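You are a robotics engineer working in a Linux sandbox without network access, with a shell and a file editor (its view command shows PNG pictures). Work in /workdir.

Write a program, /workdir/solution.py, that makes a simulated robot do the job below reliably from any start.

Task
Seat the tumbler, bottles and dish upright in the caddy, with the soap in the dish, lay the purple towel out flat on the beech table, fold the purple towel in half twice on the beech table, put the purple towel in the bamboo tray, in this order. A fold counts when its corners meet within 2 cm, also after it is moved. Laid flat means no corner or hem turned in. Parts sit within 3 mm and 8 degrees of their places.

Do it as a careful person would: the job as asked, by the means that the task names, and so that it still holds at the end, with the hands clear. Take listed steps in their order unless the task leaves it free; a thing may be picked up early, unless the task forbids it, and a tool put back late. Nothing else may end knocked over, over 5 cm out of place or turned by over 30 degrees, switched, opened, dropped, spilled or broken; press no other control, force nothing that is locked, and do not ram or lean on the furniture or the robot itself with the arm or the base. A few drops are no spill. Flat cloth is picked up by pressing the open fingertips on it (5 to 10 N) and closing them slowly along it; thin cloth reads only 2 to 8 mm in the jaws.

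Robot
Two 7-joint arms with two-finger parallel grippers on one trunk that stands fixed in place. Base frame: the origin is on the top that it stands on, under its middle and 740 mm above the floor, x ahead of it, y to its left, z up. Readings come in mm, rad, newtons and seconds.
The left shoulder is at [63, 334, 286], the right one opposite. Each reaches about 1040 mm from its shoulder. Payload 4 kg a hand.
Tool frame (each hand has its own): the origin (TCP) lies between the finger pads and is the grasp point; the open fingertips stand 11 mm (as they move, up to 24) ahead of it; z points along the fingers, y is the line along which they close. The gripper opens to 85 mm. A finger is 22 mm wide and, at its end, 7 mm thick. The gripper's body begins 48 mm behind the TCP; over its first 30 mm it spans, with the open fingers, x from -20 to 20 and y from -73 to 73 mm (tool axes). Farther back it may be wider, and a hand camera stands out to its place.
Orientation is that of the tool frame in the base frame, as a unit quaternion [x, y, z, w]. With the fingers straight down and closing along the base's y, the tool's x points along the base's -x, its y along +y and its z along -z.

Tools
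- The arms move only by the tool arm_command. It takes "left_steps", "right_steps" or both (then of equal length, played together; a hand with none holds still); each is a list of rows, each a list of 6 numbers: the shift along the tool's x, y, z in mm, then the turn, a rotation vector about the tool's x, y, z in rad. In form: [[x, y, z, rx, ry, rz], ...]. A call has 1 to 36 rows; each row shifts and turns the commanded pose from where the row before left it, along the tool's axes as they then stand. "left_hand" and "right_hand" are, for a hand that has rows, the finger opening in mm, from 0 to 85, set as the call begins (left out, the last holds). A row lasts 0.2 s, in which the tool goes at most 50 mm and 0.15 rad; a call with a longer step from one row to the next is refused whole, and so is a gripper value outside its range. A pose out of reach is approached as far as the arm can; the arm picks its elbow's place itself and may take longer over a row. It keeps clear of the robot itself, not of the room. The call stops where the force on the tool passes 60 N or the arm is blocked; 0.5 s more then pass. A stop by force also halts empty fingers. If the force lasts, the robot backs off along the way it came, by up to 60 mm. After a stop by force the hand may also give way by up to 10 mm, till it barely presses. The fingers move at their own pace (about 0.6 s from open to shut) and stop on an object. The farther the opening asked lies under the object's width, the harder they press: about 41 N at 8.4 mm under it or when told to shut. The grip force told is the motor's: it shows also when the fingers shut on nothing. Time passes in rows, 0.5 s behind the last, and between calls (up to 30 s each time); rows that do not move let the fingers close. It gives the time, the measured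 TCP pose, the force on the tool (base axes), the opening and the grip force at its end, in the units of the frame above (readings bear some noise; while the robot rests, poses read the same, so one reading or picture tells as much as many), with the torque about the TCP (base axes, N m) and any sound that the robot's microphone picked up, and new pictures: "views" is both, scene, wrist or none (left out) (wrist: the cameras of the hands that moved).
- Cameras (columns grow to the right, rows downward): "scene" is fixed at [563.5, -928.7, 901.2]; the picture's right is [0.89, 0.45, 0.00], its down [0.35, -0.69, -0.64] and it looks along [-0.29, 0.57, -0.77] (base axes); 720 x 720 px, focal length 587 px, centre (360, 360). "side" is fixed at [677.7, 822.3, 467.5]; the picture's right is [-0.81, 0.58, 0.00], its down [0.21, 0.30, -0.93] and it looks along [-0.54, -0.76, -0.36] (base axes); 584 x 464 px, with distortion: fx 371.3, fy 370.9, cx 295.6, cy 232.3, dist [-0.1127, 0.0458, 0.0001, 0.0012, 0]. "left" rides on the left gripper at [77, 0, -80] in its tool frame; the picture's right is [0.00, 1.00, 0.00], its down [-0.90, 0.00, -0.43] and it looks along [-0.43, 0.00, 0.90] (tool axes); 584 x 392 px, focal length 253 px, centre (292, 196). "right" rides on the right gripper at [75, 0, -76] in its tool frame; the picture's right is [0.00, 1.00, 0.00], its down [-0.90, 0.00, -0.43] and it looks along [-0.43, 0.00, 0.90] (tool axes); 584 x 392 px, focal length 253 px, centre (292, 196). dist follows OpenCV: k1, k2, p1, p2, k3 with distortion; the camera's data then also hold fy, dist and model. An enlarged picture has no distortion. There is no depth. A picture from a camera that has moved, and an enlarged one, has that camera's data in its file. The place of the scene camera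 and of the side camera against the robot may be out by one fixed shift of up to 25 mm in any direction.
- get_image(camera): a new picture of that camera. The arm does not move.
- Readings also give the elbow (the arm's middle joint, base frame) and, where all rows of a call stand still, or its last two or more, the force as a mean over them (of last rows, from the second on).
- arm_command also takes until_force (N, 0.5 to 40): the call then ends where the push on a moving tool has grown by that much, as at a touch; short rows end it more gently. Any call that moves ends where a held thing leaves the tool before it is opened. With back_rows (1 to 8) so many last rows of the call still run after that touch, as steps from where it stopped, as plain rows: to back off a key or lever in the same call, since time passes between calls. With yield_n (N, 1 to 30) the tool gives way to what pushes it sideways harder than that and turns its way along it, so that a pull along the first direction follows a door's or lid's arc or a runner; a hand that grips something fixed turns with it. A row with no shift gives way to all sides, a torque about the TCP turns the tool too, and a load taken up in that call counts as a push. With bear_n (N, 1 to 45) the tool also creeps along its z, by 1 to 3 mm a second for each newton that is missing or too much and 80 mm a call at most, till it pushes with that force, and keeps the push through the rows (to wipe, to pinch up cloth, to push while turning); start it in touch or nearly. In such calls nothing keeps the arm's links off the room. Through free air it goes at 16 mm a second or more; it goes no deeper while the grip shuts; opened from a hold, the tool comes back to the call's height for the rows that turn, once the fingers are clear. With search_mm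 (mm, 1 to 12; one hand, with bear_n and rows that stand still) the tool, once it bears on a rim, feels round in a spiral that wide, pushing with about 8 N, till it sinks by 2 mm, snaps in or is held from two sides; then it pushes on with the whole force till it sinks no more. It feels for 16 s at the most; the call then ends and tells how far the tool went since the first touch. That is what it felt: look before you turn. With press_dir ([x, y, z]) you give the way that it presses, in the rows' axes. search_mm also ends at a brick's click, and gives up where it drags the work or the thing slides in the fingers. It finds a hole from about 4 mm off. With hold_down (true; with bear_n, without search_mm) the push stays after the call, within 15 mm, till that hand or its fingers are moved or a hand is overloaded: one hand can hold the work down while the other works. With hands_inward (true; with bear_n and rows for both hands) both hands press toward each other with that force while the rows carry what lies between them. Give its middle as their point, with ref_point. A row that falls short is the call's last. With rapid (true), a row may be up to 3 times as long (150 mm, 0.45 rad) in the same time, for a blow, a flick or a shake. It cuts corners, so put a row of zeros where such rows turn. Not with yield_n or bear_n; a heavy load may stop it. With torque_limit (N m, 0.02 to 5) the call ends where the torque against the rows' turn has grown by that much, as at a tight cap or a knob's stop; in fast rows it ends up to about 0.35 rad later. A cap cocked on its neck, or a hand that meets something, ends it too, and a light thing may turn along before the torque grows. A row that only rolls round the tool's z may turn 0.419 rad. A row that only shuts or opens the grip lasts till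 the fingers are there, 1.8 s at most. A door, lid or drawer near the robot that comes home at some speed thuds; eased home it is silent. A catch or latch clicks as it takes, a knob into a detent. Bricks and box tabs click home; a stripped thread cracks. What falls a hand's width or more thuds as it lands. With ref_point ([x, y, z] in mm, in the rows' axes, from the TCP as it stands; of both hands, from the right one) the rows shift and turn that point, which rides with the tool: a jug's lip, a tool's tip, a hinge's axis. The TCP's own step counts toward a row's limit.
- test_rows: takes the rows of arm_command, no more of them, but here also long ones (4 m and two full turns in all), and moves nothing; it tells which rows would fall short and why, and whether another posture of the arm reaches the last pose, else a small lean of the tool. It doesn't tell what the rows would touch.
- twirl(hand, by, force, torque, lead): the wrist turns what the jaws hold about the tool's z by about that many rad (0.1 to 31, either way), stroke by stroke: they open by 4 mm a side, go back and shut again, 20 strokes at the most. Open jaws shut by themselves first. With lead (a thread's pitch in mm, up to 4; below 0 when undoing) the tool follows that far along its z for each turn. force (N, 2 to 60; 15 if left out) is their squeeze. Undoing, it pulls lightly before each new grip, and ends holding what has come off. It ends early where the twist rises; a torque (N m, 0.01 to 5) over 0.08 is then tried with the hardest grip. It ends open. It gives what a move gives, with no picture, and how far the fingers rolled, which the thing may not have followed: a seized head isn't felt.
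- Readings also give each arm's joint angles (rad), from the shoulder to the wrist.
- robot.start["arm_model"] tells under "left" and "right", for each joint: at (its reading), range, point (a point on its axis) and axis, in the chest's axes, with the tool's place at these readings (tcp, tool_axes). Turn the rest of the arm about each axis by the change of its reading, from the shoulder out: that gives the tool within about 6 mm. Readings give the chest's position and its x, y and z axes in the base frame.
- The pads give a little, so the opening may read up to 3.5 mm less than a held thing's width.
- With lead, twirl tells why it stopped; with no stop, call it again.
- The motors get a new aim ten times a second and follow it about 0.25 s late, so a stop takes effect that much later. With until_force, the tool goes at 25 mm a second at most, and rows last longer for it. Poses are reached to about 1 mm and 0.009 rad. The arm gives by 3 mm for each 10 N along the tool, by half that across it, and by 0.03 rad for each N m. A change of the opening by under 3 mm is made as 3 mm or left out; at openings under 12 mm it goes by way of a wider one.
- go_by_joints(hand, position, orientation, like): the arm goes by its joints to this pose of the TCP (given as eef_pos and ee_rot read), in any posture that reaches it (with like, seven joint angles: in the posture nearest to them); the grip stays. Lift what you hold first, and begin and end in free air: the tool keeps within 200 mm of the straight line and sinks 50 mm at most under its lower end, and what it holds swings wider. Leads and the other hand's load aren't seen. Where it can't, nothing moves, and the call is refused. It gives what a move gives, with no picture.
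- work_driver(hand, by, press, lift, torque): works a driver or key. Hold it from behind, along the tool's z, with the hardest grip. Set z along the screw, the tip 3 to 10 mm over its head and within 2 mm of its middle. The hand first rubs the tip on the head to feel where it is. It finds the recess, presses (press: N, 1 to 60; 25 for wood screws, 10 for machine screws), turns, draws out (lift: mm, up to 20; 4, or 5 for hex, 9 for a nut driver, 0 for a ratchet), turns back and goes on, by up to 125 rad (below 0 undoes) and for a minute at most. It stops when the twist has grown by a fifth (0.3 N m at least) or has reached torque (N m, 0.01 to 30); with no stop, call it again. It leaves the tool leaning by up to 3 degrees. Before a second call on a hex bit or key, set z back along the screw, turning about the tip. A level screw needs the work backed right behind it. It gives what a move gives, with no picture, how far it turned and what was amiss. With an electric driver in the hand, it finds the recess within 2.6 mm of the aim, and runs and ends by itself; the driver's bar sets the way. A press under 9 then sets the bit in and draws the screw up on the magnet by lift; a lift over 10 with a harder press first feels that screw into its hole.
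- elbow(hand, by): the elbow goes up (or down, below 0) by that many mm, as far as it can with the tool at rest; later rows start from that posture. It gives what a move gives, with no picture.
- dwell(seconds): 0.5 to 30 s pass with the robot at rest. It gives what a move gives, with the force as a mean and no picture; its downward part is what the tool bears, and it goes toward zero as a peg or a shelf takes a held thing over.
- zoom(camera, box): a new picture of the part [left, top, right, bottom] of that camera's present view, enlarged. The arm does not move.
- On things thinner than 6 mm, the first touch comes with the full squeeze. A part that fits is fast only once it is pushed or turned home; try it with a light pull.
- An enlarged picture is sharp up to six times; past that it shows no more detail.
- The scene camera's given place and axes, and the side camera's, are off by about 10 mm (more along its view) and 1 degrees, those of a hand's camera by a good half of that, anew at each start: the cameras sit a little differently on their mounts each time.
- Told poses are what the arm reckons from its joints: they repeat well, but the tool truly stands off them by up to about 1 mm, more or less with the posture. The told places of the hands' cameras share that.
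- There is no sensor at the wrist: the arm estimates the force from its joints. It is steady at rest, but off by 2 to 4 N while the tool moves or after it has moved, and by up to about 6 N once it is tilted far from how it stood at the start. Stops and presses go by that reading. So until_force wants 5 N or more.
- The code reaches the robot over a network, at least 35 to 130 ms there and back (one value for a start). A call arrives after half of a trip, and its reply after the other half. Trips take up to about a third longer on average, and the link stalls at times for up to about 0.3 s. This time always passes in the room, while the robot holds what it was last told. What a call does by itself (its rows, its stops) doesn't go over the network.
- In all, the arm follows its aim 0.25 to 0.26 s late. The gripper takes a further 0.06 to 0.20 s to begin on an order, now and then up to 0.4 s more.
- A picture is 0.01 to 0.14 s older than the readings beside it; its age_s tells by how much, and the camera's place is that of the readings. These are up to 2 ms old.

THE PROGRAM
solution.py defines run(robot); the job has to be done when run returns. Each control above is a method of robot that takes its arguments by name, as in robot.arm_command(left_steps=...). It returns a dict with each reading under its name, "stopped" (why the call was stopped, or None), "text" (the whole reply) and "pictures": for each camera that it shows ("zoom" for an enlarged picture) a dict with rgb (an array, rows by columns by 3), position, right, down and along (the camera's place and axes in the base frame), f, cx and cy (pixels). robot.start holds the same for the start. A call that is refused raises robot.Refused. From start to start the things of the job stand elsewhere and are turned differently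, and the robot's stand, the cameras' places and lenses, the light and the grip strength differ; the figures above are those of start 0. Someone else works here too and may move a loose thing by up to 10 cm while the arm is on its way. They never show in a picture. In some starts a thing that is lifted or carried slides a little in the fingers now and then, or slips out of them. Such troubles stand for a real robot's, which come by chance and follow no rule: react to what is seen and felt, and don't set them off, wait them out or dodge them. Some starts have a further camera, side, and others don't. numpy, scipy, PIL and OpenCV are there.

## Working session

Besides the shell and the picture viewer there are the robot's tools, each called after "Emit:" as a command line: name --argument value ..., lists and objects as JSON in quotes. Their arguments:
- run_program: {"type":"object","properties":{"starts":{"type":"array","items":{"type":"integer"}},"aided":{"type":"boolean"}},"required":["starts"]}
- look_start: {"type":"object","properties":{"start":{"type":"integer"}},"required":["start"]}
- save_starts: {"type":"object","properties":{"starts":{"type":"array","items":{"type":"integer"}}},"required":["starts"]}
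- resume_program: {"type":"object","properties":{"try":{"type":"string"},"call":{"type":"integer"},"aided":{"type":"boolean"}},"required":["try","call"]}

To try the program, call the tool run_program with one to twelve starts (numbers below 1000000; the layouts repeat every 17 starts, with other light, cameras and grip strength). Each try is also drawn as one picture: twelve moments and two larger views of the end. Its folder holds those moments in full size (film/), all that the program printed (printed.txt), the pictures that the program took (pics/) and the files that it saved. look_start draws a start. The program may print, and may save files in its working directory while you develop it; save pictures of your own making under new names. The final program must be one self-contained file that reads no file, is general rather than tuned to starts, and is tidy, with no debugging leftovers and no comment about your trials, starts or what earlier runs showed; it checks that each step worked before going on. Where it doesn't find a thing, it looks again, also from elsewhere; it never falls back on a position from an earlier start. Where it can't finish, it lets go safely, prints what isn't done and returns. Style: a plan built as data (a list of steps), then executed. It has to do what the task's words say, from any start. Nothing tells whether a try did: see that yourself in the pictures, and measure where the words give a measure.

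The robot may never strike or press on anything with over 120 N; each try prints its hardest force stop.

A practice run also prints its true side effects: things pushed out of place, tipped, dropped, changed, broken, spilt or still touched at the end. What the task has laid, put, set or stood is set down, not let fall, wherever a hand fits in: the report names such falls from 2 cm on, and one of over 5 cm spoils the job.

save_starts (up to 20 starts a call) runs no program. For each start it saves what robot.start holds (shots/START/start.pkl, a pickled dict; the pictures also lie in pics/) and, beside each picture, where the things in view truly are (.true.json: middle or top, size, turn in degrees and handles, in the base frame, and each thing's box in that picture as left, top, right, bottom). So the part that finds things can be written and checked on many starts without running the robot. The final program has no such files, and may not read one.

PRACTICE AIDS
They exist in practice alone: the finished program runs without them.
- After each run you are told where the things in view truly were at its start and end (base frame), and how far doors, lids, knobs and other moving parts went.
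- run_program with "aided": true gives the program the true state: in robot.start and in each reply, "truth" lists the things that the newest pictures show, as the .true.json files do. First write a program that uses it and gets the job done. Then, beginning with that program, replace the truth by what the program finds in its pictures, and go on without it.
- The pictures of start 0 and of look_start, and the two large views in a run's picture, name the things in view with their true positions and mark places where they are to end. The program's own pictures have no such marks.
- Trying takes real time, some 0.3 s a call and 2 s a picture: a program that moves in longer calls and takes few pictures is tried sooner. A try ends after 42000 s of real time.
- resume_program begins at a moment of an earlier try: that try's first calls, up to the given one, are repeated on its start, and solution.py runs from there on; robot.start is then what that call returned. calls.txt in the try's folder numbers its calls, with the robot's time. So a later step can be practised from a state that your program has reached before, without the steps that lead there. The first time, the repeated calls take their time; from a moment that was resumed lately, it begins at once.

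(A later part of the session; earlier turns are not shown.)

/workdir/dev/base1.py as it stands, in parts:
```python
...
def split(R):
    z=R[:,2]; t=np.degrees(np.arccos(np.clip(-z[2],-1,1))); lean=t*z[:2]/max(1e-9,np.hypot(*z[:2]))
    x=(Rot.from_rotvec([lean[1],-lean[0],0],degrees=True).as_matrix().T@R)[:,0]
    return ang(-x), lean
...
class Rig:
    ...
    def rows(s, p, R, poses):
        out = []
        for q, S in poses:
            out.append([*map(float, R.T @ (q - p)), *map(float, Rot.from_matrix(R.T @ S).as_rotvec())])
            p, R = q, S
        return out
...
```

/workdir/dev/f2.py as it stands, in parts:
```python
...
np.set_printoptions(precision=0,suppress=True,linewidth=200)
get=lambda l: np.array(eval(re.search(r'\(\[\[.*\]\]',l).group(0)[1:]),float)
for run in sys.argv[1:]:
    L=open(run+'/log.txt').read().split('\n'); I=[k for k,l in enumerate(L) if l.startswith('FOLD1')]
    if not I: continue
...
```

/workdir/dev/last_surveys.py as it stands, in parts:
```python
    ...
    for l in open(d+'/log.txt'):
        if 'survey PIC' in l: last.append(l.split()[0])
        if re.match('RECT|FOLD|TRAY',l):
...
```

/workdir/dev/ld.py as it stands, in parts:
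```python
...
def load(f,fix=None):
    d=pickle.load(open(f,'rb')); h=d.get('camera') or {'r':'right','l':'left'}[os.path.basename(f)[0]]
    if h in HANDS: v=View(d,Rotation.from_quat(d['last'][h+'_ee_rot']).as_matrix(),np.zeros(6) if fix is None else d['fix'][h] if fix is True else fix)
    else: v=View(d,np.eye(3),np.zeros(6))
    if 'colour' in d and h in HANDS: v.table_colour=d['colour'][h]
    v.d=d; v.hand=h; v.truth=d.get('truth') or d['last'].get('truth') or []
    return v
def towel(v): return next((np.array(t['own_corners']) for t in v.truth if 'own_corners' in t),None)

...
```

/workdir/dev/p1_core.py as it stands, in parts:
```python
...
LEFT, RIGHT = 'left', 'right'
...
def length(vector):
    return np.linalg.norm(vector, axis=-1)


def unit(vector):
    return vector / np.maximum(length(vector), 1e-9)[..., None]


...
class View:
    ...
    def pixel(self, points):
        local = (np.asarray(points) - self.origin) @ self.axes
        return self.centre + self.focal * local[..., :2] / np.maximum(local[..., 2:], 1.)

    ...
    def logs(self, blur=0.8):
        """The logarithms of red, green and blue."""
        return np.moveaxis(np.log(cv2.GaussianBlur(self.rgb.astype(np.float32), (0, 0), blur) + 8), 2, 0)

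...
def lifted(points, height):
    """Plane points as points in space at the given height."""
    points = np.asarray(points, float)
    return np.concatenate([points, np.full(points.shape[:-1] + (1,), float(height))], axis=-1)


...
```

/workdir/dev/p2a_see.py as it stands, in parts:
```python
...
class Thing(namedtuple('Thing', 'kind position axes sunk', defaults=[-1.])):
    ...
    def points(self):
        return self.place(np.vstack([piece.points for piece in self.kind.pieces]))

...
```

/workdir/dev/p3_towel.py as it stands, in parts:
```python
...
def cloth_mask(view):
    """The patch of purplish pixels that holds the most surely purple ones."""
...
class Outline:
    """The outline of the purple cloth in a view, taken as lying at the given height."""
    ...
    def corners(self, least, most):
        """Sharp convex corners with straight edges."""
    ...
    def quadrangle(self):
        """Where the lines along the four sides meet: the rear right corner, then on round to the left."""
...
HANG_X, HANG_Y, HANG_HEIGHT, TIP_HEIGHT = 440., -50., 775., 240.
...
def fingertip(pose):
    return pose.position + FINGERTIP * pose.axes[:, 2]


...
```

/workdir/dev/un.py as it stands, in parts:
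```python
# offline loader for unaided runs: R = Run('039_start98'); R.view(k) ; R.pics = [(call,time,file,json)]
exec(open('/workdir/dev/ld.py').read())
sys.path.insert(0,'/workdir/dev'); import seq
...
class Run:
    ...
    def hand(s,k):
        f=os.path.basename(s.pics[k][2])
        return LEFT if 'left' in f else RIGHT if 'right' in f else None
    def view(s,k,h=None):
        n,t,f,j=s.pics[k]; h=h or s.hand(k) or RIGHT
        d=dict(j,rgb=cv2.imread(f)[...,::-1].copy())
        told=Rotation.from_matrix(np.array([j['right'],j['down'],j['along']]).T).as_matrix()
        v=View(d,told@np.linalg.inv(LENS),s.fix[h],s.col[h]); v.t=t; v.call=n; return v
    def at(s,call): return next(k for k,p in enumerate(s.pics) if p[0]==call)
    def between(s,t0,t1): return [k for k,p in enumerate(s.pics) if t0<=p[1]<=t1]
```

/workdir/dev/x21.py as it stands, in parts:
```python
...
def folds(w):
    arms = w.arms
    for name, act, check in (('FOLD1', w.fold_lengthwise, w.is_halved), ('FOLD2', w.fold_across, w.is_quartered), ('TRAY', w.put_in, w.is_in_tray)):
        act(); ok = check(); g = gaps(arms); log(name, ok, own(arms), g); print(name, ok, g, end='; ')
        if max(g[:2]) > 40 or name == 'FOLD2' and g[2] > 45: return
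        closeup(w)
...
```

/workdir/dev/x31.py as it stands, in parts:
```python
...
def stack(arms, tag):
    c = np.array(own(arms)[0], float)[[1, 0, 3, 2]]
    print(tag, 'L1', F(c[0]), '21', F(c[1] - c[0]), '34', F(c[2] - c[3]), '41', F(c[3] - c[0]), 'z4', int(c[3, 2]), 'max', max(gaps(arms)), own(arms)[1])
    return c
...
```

```bash
cd /workdir; cat > /tmp/a3.py <<'EOF'
exec(open('/workdir/dev/ld.py').read())
import re
def f(x): return str(np.round(np.array(x,float),0).astype(int).tolist()).replace(' ','')
out=[]
for d in sorted(glob.glob('/workdir/runs/02[2378]_start*')+glob.glob('/workdir/runs/038_start*')):
    L=open(d+'/log.txt').read().split('\n'); last=None; o=None
    for k,l in enumerate(L):
        if 'survey PIC' in l: last=l.split()[0]
        if l.startswith('RECT') and '[[' in l:
            c=np.array(eval(re.search(r'\(\[\[.*\]\]',l).group(0)[1:]),float); m=c.mean(0); o=np.argsort(np.arctan2(c[:,1]-m[1],c[:,0]-m[0]))
        if l[:5] in('FOLD1','FOLD2','TRAY ') and '[[' in l and last and o is not None:
            try:
                v=load(d+'/'+last+'.pkl',True); c=towel(v)[o]
                h={'FOLD1':8,'FOLD2':12,'TRAY ':18}[l[:5]]; ol=Outline(v,h); q=ol.quadrangle()
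            except Exception as e: continue
            out.append((l[:5],os.path.basename(d),last,q,c))
pickle.dump(out,open('/tmp/folds.pkl','wb'))
for kind in('FOLD1','FOLD2','TRAY '):
  seen=set()
  for k,d,last,q,c in out:
    if k!=kind or (d,last) in seen: continue
    seen.add((d,last))
    s=length(np.roll(q,-1,0)-q)
    if k=='FOLD1':
        u,w=unit(q[1]-q[0]),unit(q[3]-q[0]); u2=unit(q[2]-q[3])
        print(k,d[:12].ljust(12),f(s),'R bottom/top inset',f([(c[i,:2]-q[0])@np.c_[u,w] for i in(0,1)]),'L',f([(c[i,:2]-q[3])@np.c_[-w,u2] for i in(3,2)]),'lenR',f([(q[1]-c[i,:2])@u for i in(0,1)]),'lenL',f([(q[2]-c[i,:2])@u2 for i in(3,2)]))
    else:
        u,w=unit(q[1]-q[0]),unit(q[3]-q[0]); ln=np.array([(q[3]-p[:2])@w for p in c])
        print(k,d[:12].ljust(12),f(s),'x',f((c[:,:2]-q[0])@u),'len',f(ln),'S14',f(ln[0]+ln[3]),'S23',f(ln[1]+ln[2]),'z',f(c[:,2]),'D',f(length(c[:,None,:2]-c[:,:2]).max()))
EOF
python3 /tmp/a3.py
```

```text
FOLD1 022_start17  [238,298,248,304] R bottom/top inset [[2,9],[-3,3]] L [[1,8],[14,-1]] lenR [236,241] lenL [240,249]
FOLD1 022_start19  [241,297,248,304] R bottom/top inset [[-7,16],[-3,5]] L [[-1,17],[17,-5]] lenR [248,244] lenL [231,253]
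FOLD1 022_start20  [246,297,246,302] R bottom/top inset [[2,9],[7,4]] L [[-3,5],[6,-1]] lenR [244,239] lenL [242,248]
FOLD1 022_start22  [245,303,240,286] R bottom/top inset [[6,-2],[-5,7]] L [[2,-5],[8,-7]] lenR [239,249] lenL [245,247]
FOLD1 022_start22  [258,155,253,154] R bottom/top inset [[15,1],[6,9]] L [[125,3],[151,2]] lenR [243,252] lenL [250,251]
FOLD1 023_start23  [250,298,242,309] R bottom/top inset [[-1,19],[17,6]] L [[-2,4],[17,-7]] lenR [251,234] lenL [238,249]
FOLD1 023_start24  [241,297,245,311] R bottom/top inset [[2,14],[0,2]] L [[2,3],[19,0]] lenR [240,241] lenL [242,245]
FOLD1 023_start24  [245,297,246,306] R bottom/top inset [[3,10],[6,4]] L [[-1,1],[10,5]] lenR [242,239] lenL [244,241]
FOLD1 023_start25  [244,295,247,309] R bottom/top inset [[2,14],[3,5]] L [[-2,5],[10,-2]] lenR [242,241] lenL [242,249]
FOLD1 023_start26  [243,296,248,295] R bottom/top inset [[4,4],[0,-2]] L [[-1,5],[8,0]] lenR [239,243] lenL [243,248]
FOLD1 023_start26  [245,296,245,313] R bottom/top inset [[-1,16],[5,3]] L [[-1,3],[21,1]] lenR [246,240] lenL [242,244]
FOLD1 023_start27  [242,297,245,310] R bottom/top inset [[5,14],[2,4]] L [[1,3],[20,0]] lenR [237,241] lenL [242,245]
FOLD1 023_start28  [244,296,245,309] R bottom/top inset [[1,13],[2,3]] L [[0,4],[17,1]] lenR [242,241] lenL [241,244]
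FOLD1 027_start18  [240,300,247,310] R bottom/top inset [[5,16],[-4,1]] L [[1,8],[21,-1]] lenR [236,244] lenL [239,248]
FOLD1 027_start41  [246,298,247,308] R bottom/top inset [[1,12],[10,1]] L [[1,1],[14,17]] lenR [245,236] lenL [246,230]
FOLD1 027_start41  [254,154,254,164] R bottom/top inset [[7,9],[17,1]] L [[144,8],[163,21]] lenR [247,237] lenL [246,232]
FOLD1 027_start42  [242,297,244,308] R bottom/top inset [[9,12],[4,2]] L [[0,5],[17,-2]] lenR [233,238] lenL [240,246]
FOLD1 027_start43  [243,300,248,310] R bottom/top inset [[3,14],[-2,4]] L [[-1,6],[14,0]] lenR [240,244] lenL [243,248]
FOLD1 027_start43  [253,142,251,138] R bottom/top inset [[7,9],[6,7]] L [[114,4],[133,5]] lenR [246,247] lenL [247,246]
FOLD1 028_start12  [245,296,245,303] R bottom/top inset [[2,7],[3,4]] L [[-1,3],[8,2]] lenR [243,242] lenL [242,243]
FOLD1 028_start13  [250,297,247,298] R bottom/top inset [[11,5],[3,2]] L [[0,4],[4,1]] lenR [240,247] lenL [244,246]
FOLD1 028_start14  [245,298,245,308] R bottom/top inset [[3,16],[5,5]] L [[0,3],[16,-2]] lenR [242,239] lenL [242,247]
FOLD1 028_start15  [245,296,246,308] R bottom/top inset [[2,14],[7,6]] L [[-2,6],[12,0]] lenR [244,238] lenL [241,246]
FOLD1 028_start16  [245,297,246,302] R bottom/top inset [[2,7],[0,4]] L [[1,3],[5,0]] lenR [243,245] lenL [243,246]
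FOLD1 028_start5   [244,296,250,304] R bottom/top inset [[8,10],[3,5]] L [[1,12],[5,2]] lenR [235,241] lenL [238,248]
FOLD1 038_start1   [247,294,247,311] R bottom/top inset [[4,16],[9,5]] L [[-1,6],[13,1]] lenR [243,238] lenL [241,246]
FOLD1 038_start11  [249,299,245,303] R bottom/top inset [[2,7],[16,4]] L [[-1,1],[9,5]] lenR [247,233] lenL [244,241]
FOLD1 038_start11  [270,157,253,159] R bottom/top inset [[20,18],[32,14]] L [[133,-5],[148,7]] lenR [249,238] lenL [258,246]
FOLD1 038_start11  [244,300,247,308] R bottom/top inset [[-2,15],[6,8]] L [[1,6],[20,-2]] lenR [247,238] lenL [241,249]
FOLD1 038_start3   [241,299,249,308] R bottom/top inset [[-4,16],[-5,8]] L [[1,24],[24,-4]] lenR [244,246] lenL [225,253]
FOLD1 038_start3   [246,299,245,303] R bottom/top inset [[-1,11],[6,7]] L [[-2,6],[10,-3]] lenR [246,239] lenL [239,248]
FOLD1 038_start3   [241,140,258,160] R bottom/top inset [[14,19],[8,58]] L [[97,14],[102,9]] lenR [227,233] lenL [244,248]
FOLD1 038_start40  [245,293,247,310] R bottom/top inset [[0,17],[8,3]] L [[0,7],[15,0]] lenR [245,237] lenL [240,247]
FOLD1 038_start44  [248,298,243,305] R bottom/top inset [[3,9],[13,6]] L [[0,2],[11,3]] lenR [245,235] lenL [241,241]
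FOLD2 022_start17  [245,155,246,162] x [6,2,6,6] len [147,155,162,145] S14 293 S23 318 z [3,9,19,23] D 17
FOLD2 022_start19  [248,147,242,161] x [2,6,1,17] len [149,157,158,141] S14 291 S23 316 z [3,6,15,27] D 23
FOLD2 022_start20  [253,152,248,163] x [8,13,0,3] len [149,156,159,142] S14 290 S23 314 z [3,10,16,24] D 18
FOLD2 022_start22  [255,154,251,153] x [14,5,1,1] len [154,146,152,126] S14 280 S23 298 z [3,9,14,28] D 30
FOLD2 023_start24  [250,154,249,161] x [7,5,6,6] len [152,159,159,140] S14 292 S23 317 z [3,9,17,26] D 19
FOLD2 023_start24  [248,151,252,165] x [4,8,1,5] len [153,160,163,147] S14 301 S23 324 z [3,10,16,26] D 16
FOLD2 023_start26  [246,152,246,161] x [8,3,0,8] len [151,154,156,135] S14 286 S23 310 z [3,11,20,27] D 22
FOLD2 023_start28  [249,153,244,162] x [6,8,4,5] len [147,157,158,144] S14 291 S23 315 z [3,8,17,24] D 14
FOLD2 027_start41  [251,153,252,163] x [7,17,14,1] len [156,163,164,145] S14 300 S23 327 z [3,10,16,22] D 24
FOLD2 027_start43  [248,155,243,161] x [7,5,3,7] len [148,157,158,139] S14 288 S23 316 z [3,8,19,26] D 19
FOLD2 027_start43  [251,141,249,136] x [6,5,4,3] len [129,131,133,114] S14 242 S23 264 z [9,15,25,29] D 19
FOLD2 028_start12  [250,162,252,148] x [7,9,3,0] len [124,130,150,141] S14 266 S23 280 z [3,8,14,22] D 26
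FOLD2 028_start13  [257,152,252,161] x [21,11,5,7] len [150,152,156,130] S14 280 S23 308 z [3,8,21,24] D 26
FOLD2 028_start14  [242,161,250,173] x [4,5,4,5] len [131,140,177,161] S14 292 S23 317 z [3,8,3,21] D 46
FOLD2 028_start15  [248,157,250,155] x [4,10,1,0] len [133,141,152,141] S14 274 S23 293 z [3,10,19,23] D 19
FOLD2 028_start16  [250,150,245,168] x [8,5,4,7] len [150,154,163,134] S14 285 S23 318 z [3,11,18,23] D 29
FOLD2 028_start5   [250,149,244,169] x [14,9,5,20] len [146,152,165,143] S14 289 S23 317 z [3,9,20,31] D 26
FOLD2 038_start1   [255,153,245,162] x [10,15,4,6] len [150,159,159,145] S14 296 S23 318 z [3,8,16,24] D 16
FOLD2 038_start11  [253,155,247,157] x [7,21,7,3] len [151,156,154,140] S14 292 S23 310 z [3,9,16,21] D 24
FOLD2 038_start11  [267,155,250,157] x [19,31,20,7] len [141,145,148,133] S14 274 S23 293 z [9,15,22,26] D 28
FOLD2 038_start3   [248,158,249,157] x [4,11,-5,6] len [136,142,152,143] S14 280 S23 295 z [3,6,12,24] D 19
FOLD2 038_start3   [239,139,255,159] x [13,7,-10,-6] len [142,102,102,97] S14 239 S23 205 z [53,15,13,27] D 47
FOLD2 038_start40  [248,150,243,159] x [4,12,4,6] len [145,158,156,141] S14 286 S23 314 z [3,7,17,28] D 18
FOLD2 038_start44  [250,152,251,162] x [8,16,6,3] len [151,153,157,142] S14 293 S23 310 z [4,10,13,23] D 17
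TRAY  022_start17  [237,142,255,132] x [3,4,3,3] len [120,124,125,110] S14 231 S23 250 z [9,15,24,29] D 15
TRAY  022_start19  [248,134,244,156] x [2,4,4,13] len [147,149,151,132] S14 279 S23 301 z [9,14,22,34] D 21
TRAY  022_start20  [256,126,248,133] x [12,19,5,5] len [120,123,124,106] S14 226 S23 247 z [9,18,22,31] D 23
TRAY  023_start24  [253,119,249,154] x [12,12,13,7] len [148,150,150,129] S14 277 S23 300 z [9,15,24,29] D 23
TRAY  023_start24  [248,132,259,134] x [2,9,1,2] len [130,133,132,119] S14 249 S23 265 z [10,16,22,30] D 14
TRAY  023_start26  [242,108,260,113] x [3,-2,-4,1] len [108,107,109,93] S14 200 S23 215 z [9,16,25,31] D 17
TRAY  023_start28  [245,128,253,143] x [3,5,4,3] len [131,133,135,118] S14 249 S23 268 z [9,15,23,31] D 17
TRAY  027_start43  [248,139,245,134] x [4,3,3,2] len [129,131,133,114] S14 243 S23 265 z [9,15,25,29] D 19
TRAY  028_start12  [244,127,261,161] x [17,13,14,0] len [133,146,168,158] S14 291 S23 314 z [9,13,19,24] D 36
TRAY  028_start13  [248,120,256,111] x [16,8,6,4] len [100,105,106,81] S14 181 S23 211 z [9,15,29,32] D 25
TRAY  028_start15  [250,157,248,134] x [9,13,8,3] len [111,115,127,112] S14 223 S23 242 z [9,16,26,29] D 16
TRAY  028_start16  [249,137,244,165] x [11,7,6,6] len [153,151,158,126] S14 280 S23 310 z [9,17,23,30] D 32
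TRAY  028_start5   [252,119,252,143] x [14,5,3,9] len [131,124,139,119] S14 251 S23 263 z [9,15,27,36] D 20
TRAY  038_start1   [248,147,255,150] x [2,10,1,4] len [143,143,145,136] S14 279 S23 288 z [9,15,21,31] D 9
TRAY  038_start11  [263,153,247,155] x [17,29,18,5] len [142,146,149,133] S14 275 S23 294 z [9,15,22,26] D 28
TRAY  038_start3   [236,137,252,156] x [11,5,-12,-7] len [142,103,103,98] S14 240 S23 205 z [53,15,13,27] D 47
TRAY  038_start40  [255,150,246,147] x [9,15,7,6] len [136,138,140,128] S14 264 S23 278 z [9,15,23,32] D 14
TRAY  038_start44  [257,156,244,159] x [12,22,12,6] len [147,149,151,136] S14 283 S23 299 z [10,17,21,30] D 22
```

```bash
cd /workdir; for d in runs/027_start4[13] runs/028_start* runs/038_start*; do echo "== $d"; grep -E "# far|# overhang|^FOLD[12]" $d/log.txt | cut -c1-150 | awk '/# far/{a=$0} /# overhang/{b=$0} /^FOLD/{if(a!=""){print a; print b; print $0}; a=""}' | sed 's/shifts.*//' | paste - - - | tr -s ' ' ; done 2>&1 | cut -c1-230
```

```text
== runs/027_start41
 # far [ 285.6 -225.4] [264.5 65.4] 		FOLD1 True ([[296, -241, 11], [286, -231, 3], [270, 64, 4], [286, 52, 10]], 0.52) [14, 20, 306] [np.float64(14.6), np.float64(19.3)]
 # far [ 535.1 -199.1] [ 290.2 -221.1] 		FOLD2 False ([[289, -198, 10], [283, -187, 3], [282, -175, 22], [286, -197, 16]], 0.28) [13, 22, 24] [np.float64(25.2)]
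== runs/027_start43
 # far [ 284.6 -205.7] [288. 90.7] 		FOLD1 True ([[284, -217, 9], [288, -206, 3], [290, 90, 3], [284, 75, 7]], 0.52) [12, 16, 307] [np.float64(2.5), np.float64(19.4)]
 # far [ 537.4 -184.9] [ 295. -196.8] 		FOLD2 True ([[293, -192, 8], [295, -183, 3], [295, -174, 26], [291, -193, 19]], 0.27) [9, 19, 18] [np.float64(18.7)]
== runs/028_start12
 # far [ 283.1 -204.4] [284.5 91.5] 		FOLD1 True ([[288, -207, 11], [287, -204, 3], [288, 92, 3], [287, 83, 9]], 0.52) [3, 9, 299] [np.float64(3.4), np.float64(7.7)]
 # far [ 531.3 -200.5] [ 286.9 -208.5] 		FOLD2 True ([[289, -203, 8], [287, -198, 3], [279, -215, 22], [282, -224, 14]], 0.28) [5, 9, 26] [np.float64(11.0)]
== runs/028_start13
 # far [ 278.2 -199.9] [285.1 95.5] 		FOLD1 True ([[273, -200, 9], [281, -198, 3], [285, 95, 3], [282, 91, 9]], 0.51) [8, 5, 295] [np.float64(3.9), np.float64(6.9)]
 # far [ 517.3 -218.7] [ 267.4 -210.5] 		FOLD2 False ([[271, -210, 8], [281, -208, 3], [267, -188, 24], [265, -214, 21]], 0.28) [10, 26, 24] [np.float64(26.9)]
== runs/028_start14
 # far [ 280.9 -201.2] [289.2 94.7] 		FOLD1 True ([[290, -211, 15], [287, -200, 3], [286, 92, 3], [282, 76, 10]], 0.53) [11, 16, 303] [np.float64(3.2), np.float64(15.4)]
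 # far [ 527.1 -198. ] [ 282.7 -203.1] 		FOLD2 False ([[300, -225, 8], [297, -217, 3], [303, -246, 21], [305, -262, 3]], 0.29) [9, 16, 46] []
== runs/028_start15
 # far [ 283.1 -207.3] [282.7 89.8] 		FOLD1 True ([[295, -215, 16], [289, -207, 3], [289, 89, 3], [284, 75, 8]], 0.51) [10, 15, 304] [np.float64(9.2), np.float64(15.8)]
 # far [ 541.8 -207.9] [ 297.9 -234.5] 		FOLD2 True ([[302, -228, 10], [296, -220, 3], [292, -229, 23], [293, -239, 19]], 0.28) [10, 10, 19] [np.float64(10.4)]
== runs/028_start16
 # far [ 283.5 -204. ] [278.7 92.4] 		FOLD1 True ([[286, -207, 15], [288, -204, 3], [284, 90, 3], [281, 86, 12]], 0.52) [4, 5, 297] [np.float64(0.5), np.float64(6.4)]
 # far [ 531. -207.1] [ 285.9 -209.9] 		FOLD2 False ([[284, -206, 11], [286, -202, 3], [284, -186, 23], [283, -215, 18]], 0.29) [4, 29, 20] [np.float64(28.8)]
== runs/028_start5
 # far [ 278.3 -201.3] [275.7 93.6] 		FOLD1 True ([[281, -208, 11], [286, -203, 3], [279, 90, 3], [269, 85, 7]], 0.51) [7, 11, 298] [np.float64(1.8), np.float64(13.8)]
 # far [ 526.8 -193.5] [ 283.8 -213.1] 		FOLD2 False ([[284, -207, 9], [288, -201, 3], [294, -198, 31], [282, -221, 20]], 0.27) [7, 26, 21] []
== runs/038_start1
 # far [ 282.1 -201.7] [288.1 94.3] 	 # overhang [ 5.2 -16.5] [-3.9 -1.6]	FOLD1 True ([[296, -213, 12], [290, -202, 3], [290, 94, 5], [285, 80, 10]], 0.51) [13, 15, 307] [np.float64(17.1), np.float64(14.3)]
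 # far [ 542.7 -175. ] [ 296.5 -194.2] 	 # overhang [ -0.3 -10.9] [-5.8 4. ]	FOLD2 True ([[304, -192, 8], [299, -184, 3], [295, -179, 24], [293, -193, 16]], 0.27) [9, 14, 16] [np.float64(13.0)]
== runs/038_start11
 # far [ 284.4 -195.7] [286.8 97.5] 	 # overhang [ 0.4 -7.8] [-0.2 1.9]	FOLD1 True ([[301, -200, 9], [287, -197, 3], [288, 100, 4], [291, 90, 12]], 0.52) [14, 10, 300] [np.float64(6.0), np.float64(14.0)]
 # far [ 538.9 -182.1] [ 290. -186.8] 	 # overhang [-1.2 -2.1] [-7. 2.1]	FOLD2 True ([[308, -191, 9], [293, -187, 3], [289, -176, 21], [294, -190, 16]], 0.27) [16, 15, 24] [np.float64(15.0)]
 # far [ 285.8 -194.4] [281.8 99.5] 	 # overhang [ 5.5 -13.1] [-10.1 0.5]	FOLD1 False ([[288, -193, 3], [297, -199, 9], [270, 80, 17], [278, 99, 7]], 0.52) [11, 21, 299] [np.float64(23.3)]
== runs/038_start3
 # far [ 277.1 -193.9] [286.3 101.5] 	 # overhang [ 9. -13.5] [-23.8 -2. ]	FOLD1 False ([[281, -200, 9], [282, -192, 3], [286, 100, 3], [258, 75, 5]], 0.51) [8, 38, 300] []
 # far [ 278. -193.7] [282.3 100.7] 	 # overhang [ 8. -11.2] [-7.8 -2.9]	FOLD1 True ([[272, 88, 16], [281, 100, 3], [285, -194, 3], [292, -198, 7]], 0.51) [15, 8, 298] [np.float64(16.3), np.float64(7.2)]
 # far [ 531. -174.3] [ 285.3 -181.7] 	 # overhang [ -4.9 -19.9] [-6.4 -9.2]	FOLD2 True ([[274, -187, 12], [285, -178, 24], [283, -171, 3], [290, -177, 6]], 0.27) [14, 9, 19] [np.float64(16.1)]
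== runs/038_start40
 # far [ 282.6 -208.9] [281.6 86.2] 	 # overhang [ 5.1 -16.6] [-4.6 -1.3]	FOLD1 True ([[295, -222, 10], [286, -209, 3], [284, 85, 3], [277, 70, 8]], 0.53) [16, 17, 307] [np.float64(17.9), np.float64(16.6)]
 # far [ 539.8 -178.4] [ 296.7 -206.3] 	 # overhang [-1.7 3.1] [-4.8 6.4]	FOLD2 True ([[303, -200, 7], [294, -187, 3], [296, -183, 28], [295, -198, 17]], 0.27) [16, 15, 18] [np.float64(15.4)]
== runs/038_start43
== runs/038_start44
 # far [ 291.1 -205.8] [275.6 87. ] 	 # overhang [ 3.6 -10.2] [1.1 1.6]	FOLD1 True ([[307, -209, 18], [297, -207, 3], [279, 89, 4], [280, 78, 14]], 0.52) [10, 11, 299] [np.float64(11.5), np.float64(10.8)]
 # far [ 541.5 -172.2] [ 294.9 -195.9] 	 # overhang [-3.8 -7.9] [-7. 1.8]	FOLD2 True ([[306, -191, 10], [297, -190, 4], [292, -181, 23], [296, -196, 13]], 0.27) [9, 16, 17] [np.float64(16.1)]
```

```bash
cd /workdir; S=400 C=4 python3 dev/seq.py 039_start98:699:701 039_start98:718:736 039_start98:937:938 039_start98:956:975 039_start100:590:591 039_start100:610:629
```

```text
(no output)
```

View /tmp/v.png

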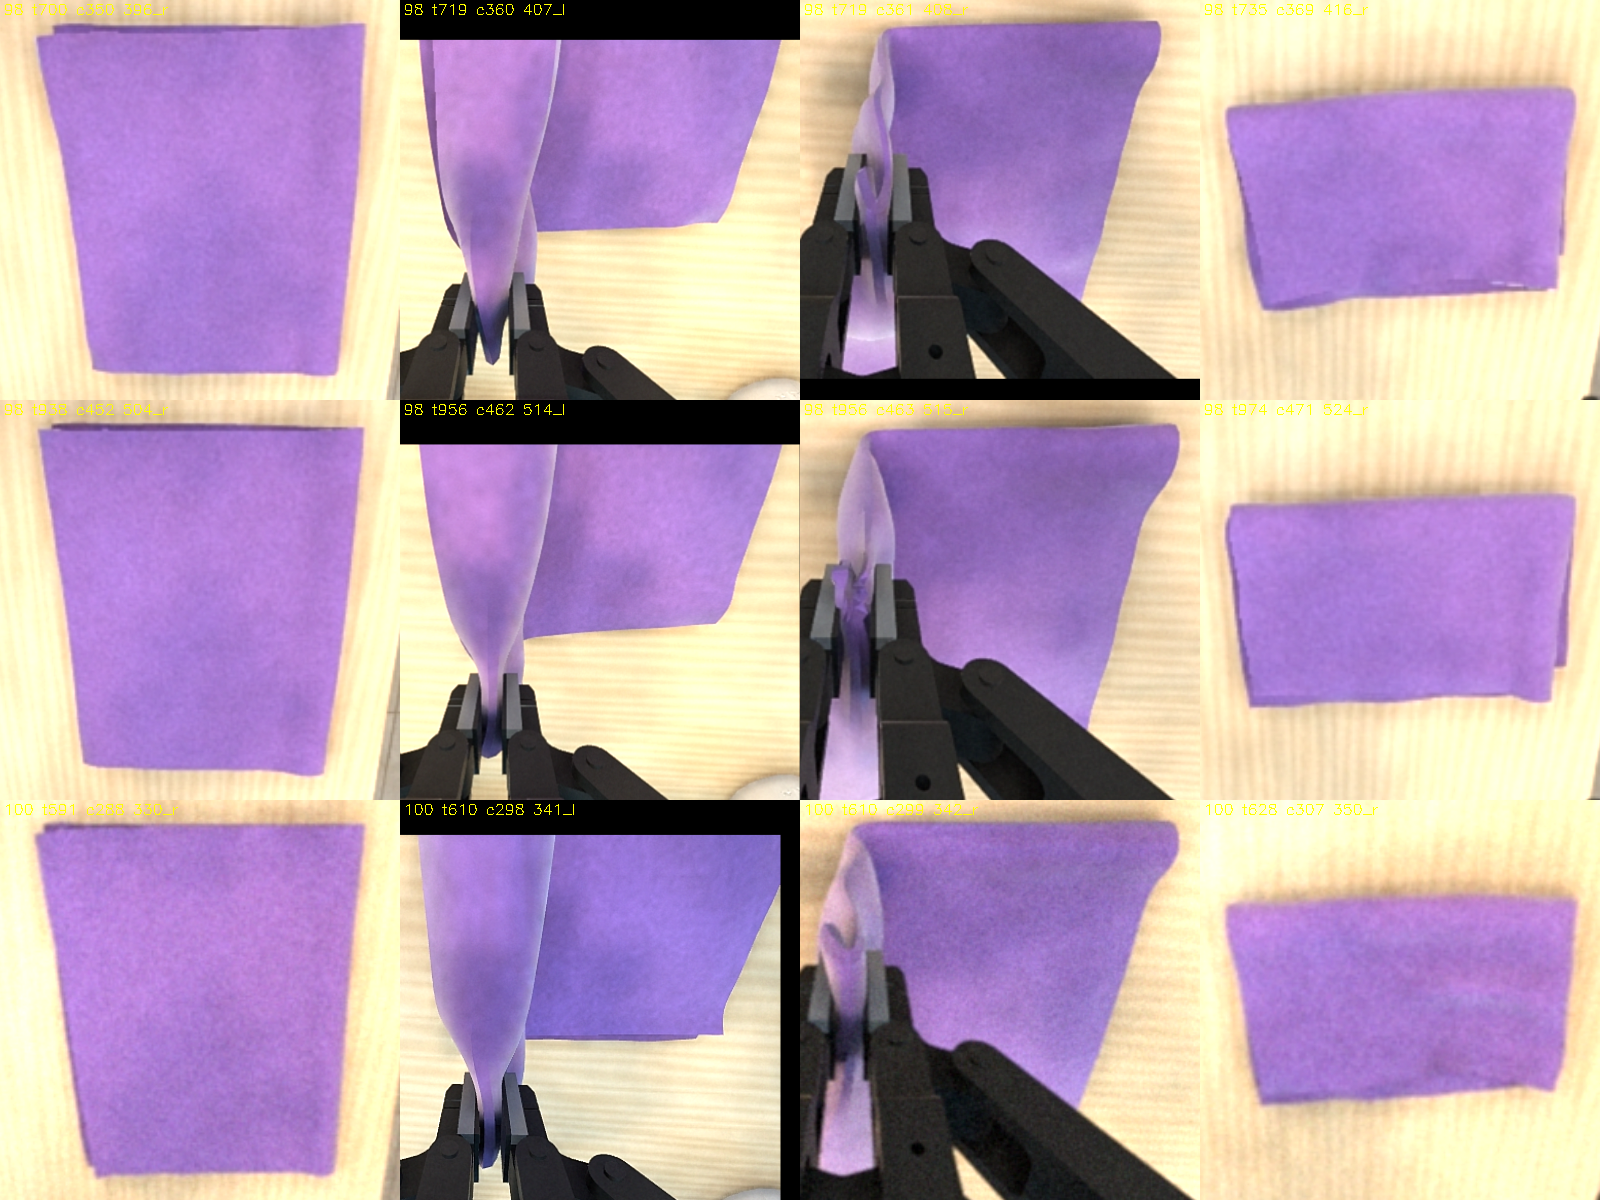

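```bash
cd /workdir; cat > /tmp/a4.py <<'EOF'
exec(open('/workdir/dev/un.py').read())
ims=[]
for s,c in ((98,369),(98,471),(100,307),(100,440),(99,415),(101,269),(103,254),(106,248)):
    R=Run(f'039_start{s}'); a=R.at(c); col=[]
    v=R.view(a-2); im=v.rgb[...,::-1]; im=cv2.resize(im[60:392,170:420],(200,266),interpolation=cv2.INTER_AREA); cv2.putText(im,f'{s} {c}',(3,14),0,0.5,(0,0,255),2); col.append(im)
    v=R.view(a); o=Outline(v,14); m=o.quadrangle()
    g=np.stack(np.meshgrid(np.arange(200)*0.7+m[0,0]-20,m[0,1]+180-np.arange(300)*0.7),-1)
    im=cv2.remap(v.rgb[...,::-1].copy(),v.pixel(lifted(g,14)).astype(np.float32),None,cv2.INTER_CUBIC); col.append(im)
    b=max(i for i in range(a-2) if R.hand(i) and R.pics[i][3]['position'][2]>380)
    print(s,c,'before',Outline(R.view(b),8).quadrangle().round().astype(int).tolist(),'after',m.round().astype(int).tolist())
    ims.append(np.vstack(col))
cv2.imwrite('/tmp/v.png',np.hstack(ims))
EOF
python3 /tmp/a4.py
```

```text
98 369 before [[276, -212], [525, -208], [520, 92], [272, 90]] after [[286, -213], [534, -192], [524, -34], [280, -51]]
98 471 before [[275, -207], [523, -209], [527, 94], [277, 94]] after [[279, -208], [536, -193], [526, -36], [277, -49]]
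100 307 before [[280, -212], [526, -204], [521, 91], [276, 91]] after [[283, -211], [527, -190], [523, -40], [273, -48]]
100 440 before [[286, -211], [527, -195], [522, 105], [276, 97]] after [[287, -190], [533, -172], [522, -17], [277, -32]]
99 415 before [[288, -224], [534, -209], [525, 87], [279, 85]] after [[294, -195], [539, -186], [529, -35], [281, -31]]
101 269 before [[288, -217], [530, -207], [528, 90], [285, 89]] after [[294, -192], [541, -178], [533, -26], [286, -33]]
103 254 before [[289, -223], [533, -207], [530, 90], [284, 87]] after [[300, -200], [546, -187], [531, -34], [284, -38]]
106 248 before [[284, -289], [530, -281], [531, 15], [286, 19]] after [[288, -265], [535, -252], [527, -100], [279, -102]]
```

View /tmp/v.png

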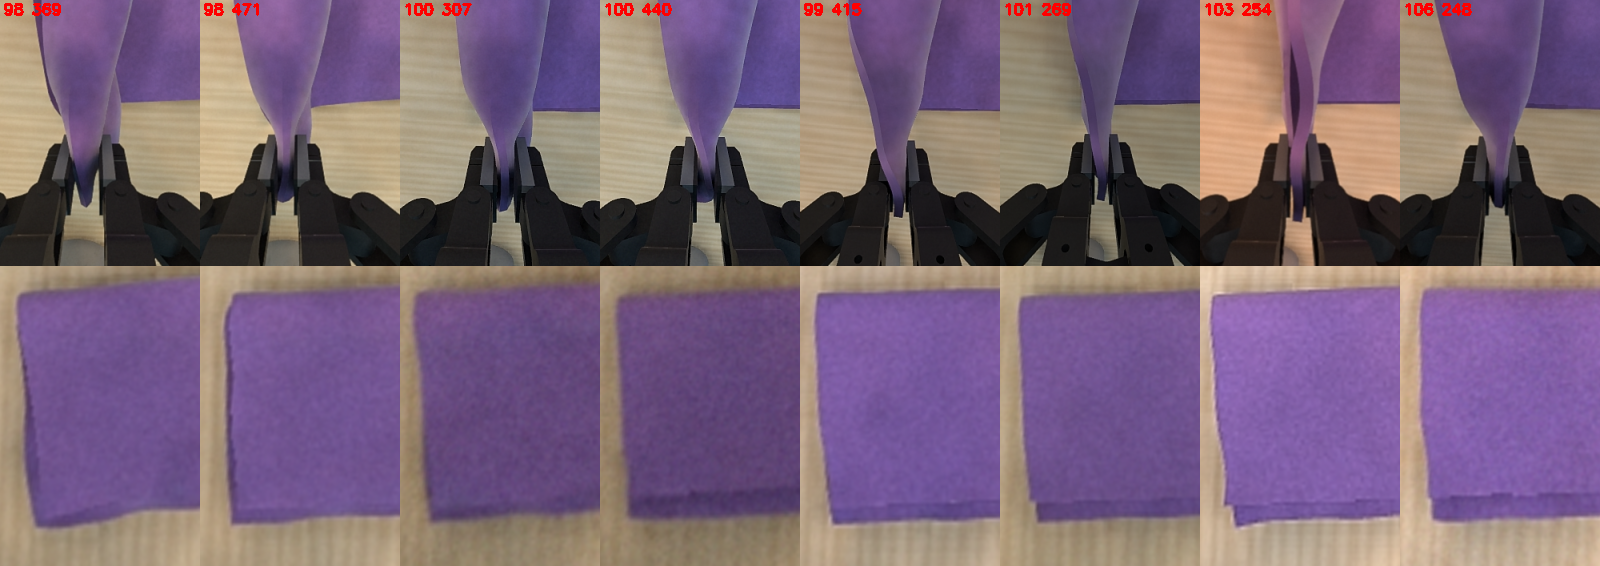

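```bash
cd /workdir; cat > /tmp/a5.py <<'EOF'
exec(open('/workdir/dev/un.py').read())
ims=[];S=260
for s in range(97,109):
    if s==102: continue
    R=Run(f'039_start{s}'); P=R.pics
    for k in range(10,len(P)):
        j=P[k][3]
        if R.hand(k)==LEFT and j['along'][2]<-0.5 and P[k-1][3]['along'][2]>-0.5:
            v=R.view(k)
            g=np.stack(np.meshgrid(np.arange(S)*2.2+20,280-np.arange(S)*2.2),-1)
            o=Outline(v); g=g+(0,o.points[:,1].min()+270)
            im=cv2.remap(v.rgb[...,::-1].copy(),v.pixel(lifted(g,6)).astype(np.float32),None,cv2.INTER_CUBIC)
            l=v.logs(); m=cloth_mask(v); im=np.clip(im*(235./np.percentile(v.rgb[m].max(1),99.5)),0,255).astype(np.uint8)
            for c in o.corners(70,110): cv2.circle(im,(int((c.point[0]-20)/2.2),int((g[0,0,1]-c.point[1])/2.2)),4,(0,255,0),1)
            nxt=next((i for i in range(k+1,len(P))),None)
            cv2.putText(im,f'{s} t{P[k][1]:.0f} +{P[nxt][1]-P[k][1]:.0f}' if nxt else f'{s}',(3,14),0,0.5,(0,0,255),2); ims.append(im)
cols=7; W=np.zeros(((len(ims)+cols-1)//cols*S,cols*S,3),np.uint8)
for k,i in enumerate(ims): W[k//cols*S:k//cols*S+S,k%cols*S:k%cols*S+S]=i
cv2.imwrite('/tmp/v.png',W); print(len(ims))
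EOF
python3 /tmp/a5.py
```

```text
33
```

View /tmp/v.png

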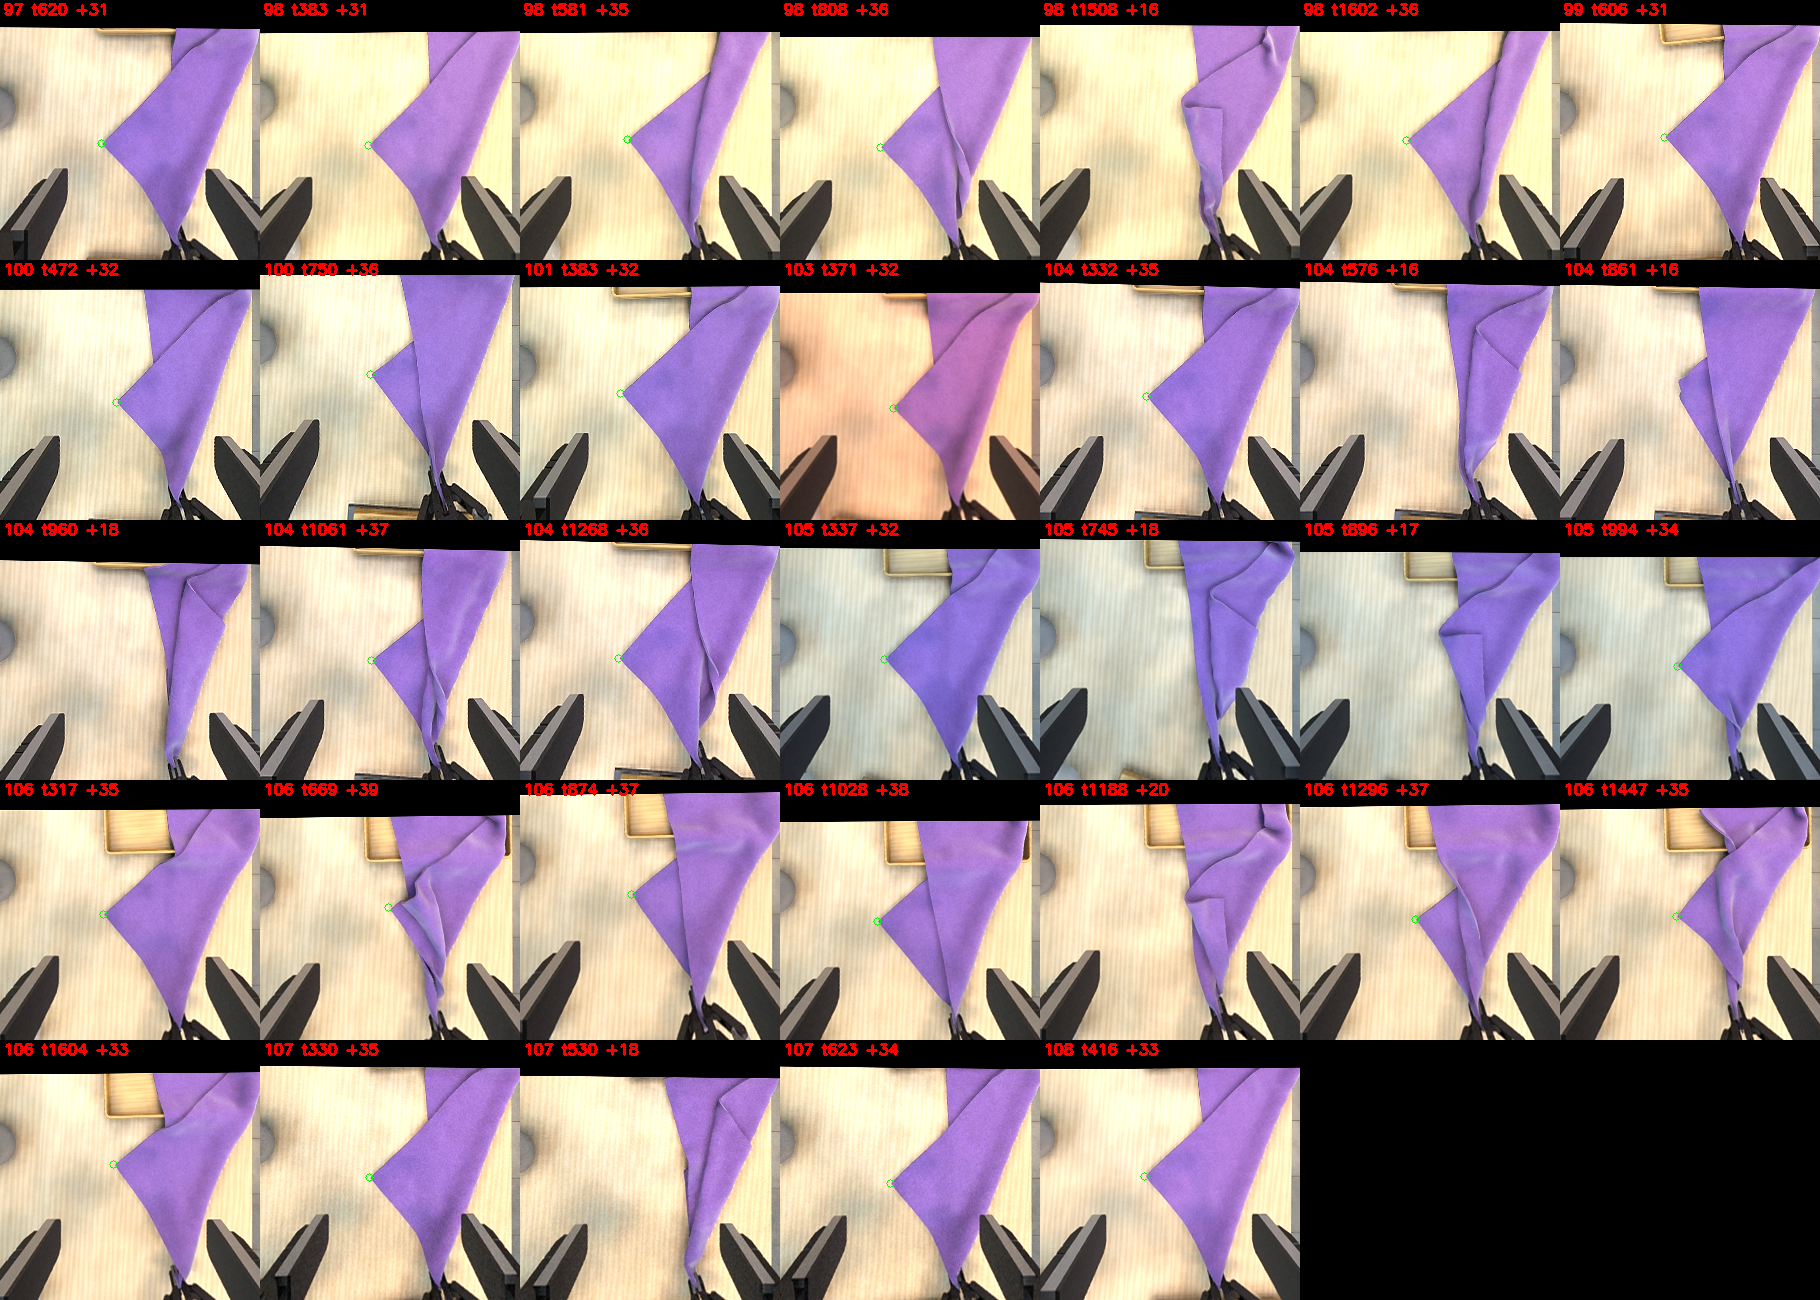

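```bash
cd /workdir; cat > /tmp/a6.py <<'EOF'
exec(open('/workdir/dev/un.py').read())
lab={'good':[(97,620),(98,383),(101,383),(105,994),(106,1604),(107,623)],'back':[(98,1508),(104,576),(104,960),(105,745),(105,896),(106,1188),(107,530),(106,669),(106,1447)],
'bottom':[(98,581),(98,808),(98,1602),(100,750),(104,861),(104,1061),(104,1268),(106,874),(106,1028),(106,1296)]}
ims=[];rows=[]
for name,cs in lab.items():
    row=[]
    for s,t in cs:
        R=Run(f'039_start{s}'); k=R.between(t-1,t+1)[0]; col=[]
        for i in (k-3,k-2,k-1):
            v=R.view(i); 
            g=np.stack(np.meshgrid(HANG_X+(np.arange(150)-75)*2.2,620-np.arange(200)*2.2),-1)
            pts=np.stack([g[...,0],np.full(g.shape[:2],HANG_Y),g[...,1]],-1)
            im=cv2.remap(v.rgb[...,::-1].copy(),v.pixel(pts).astype(np.float32),None,cv2.INTER_CUBIC)
            im=np.clip(im*(235./np.percentile(v.rgb[cloth_mask(v)].max(1),99.5)),0,255).astype(np.uint8); col.append(im)
        im=np.vstack(col[1:]); cv2.putText(im,f'{name} {s} {t}',(3,14),0,0.45,(0,0,255),2); row.append(im)
    rows.append(np.hstack(row+[0*im]*(10-len(row))))
cv2.imwrite('/tmp/v.png',np.vstack(rows))
EOF
python3 /tmp/a6.py
```

```text
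(no output)
```

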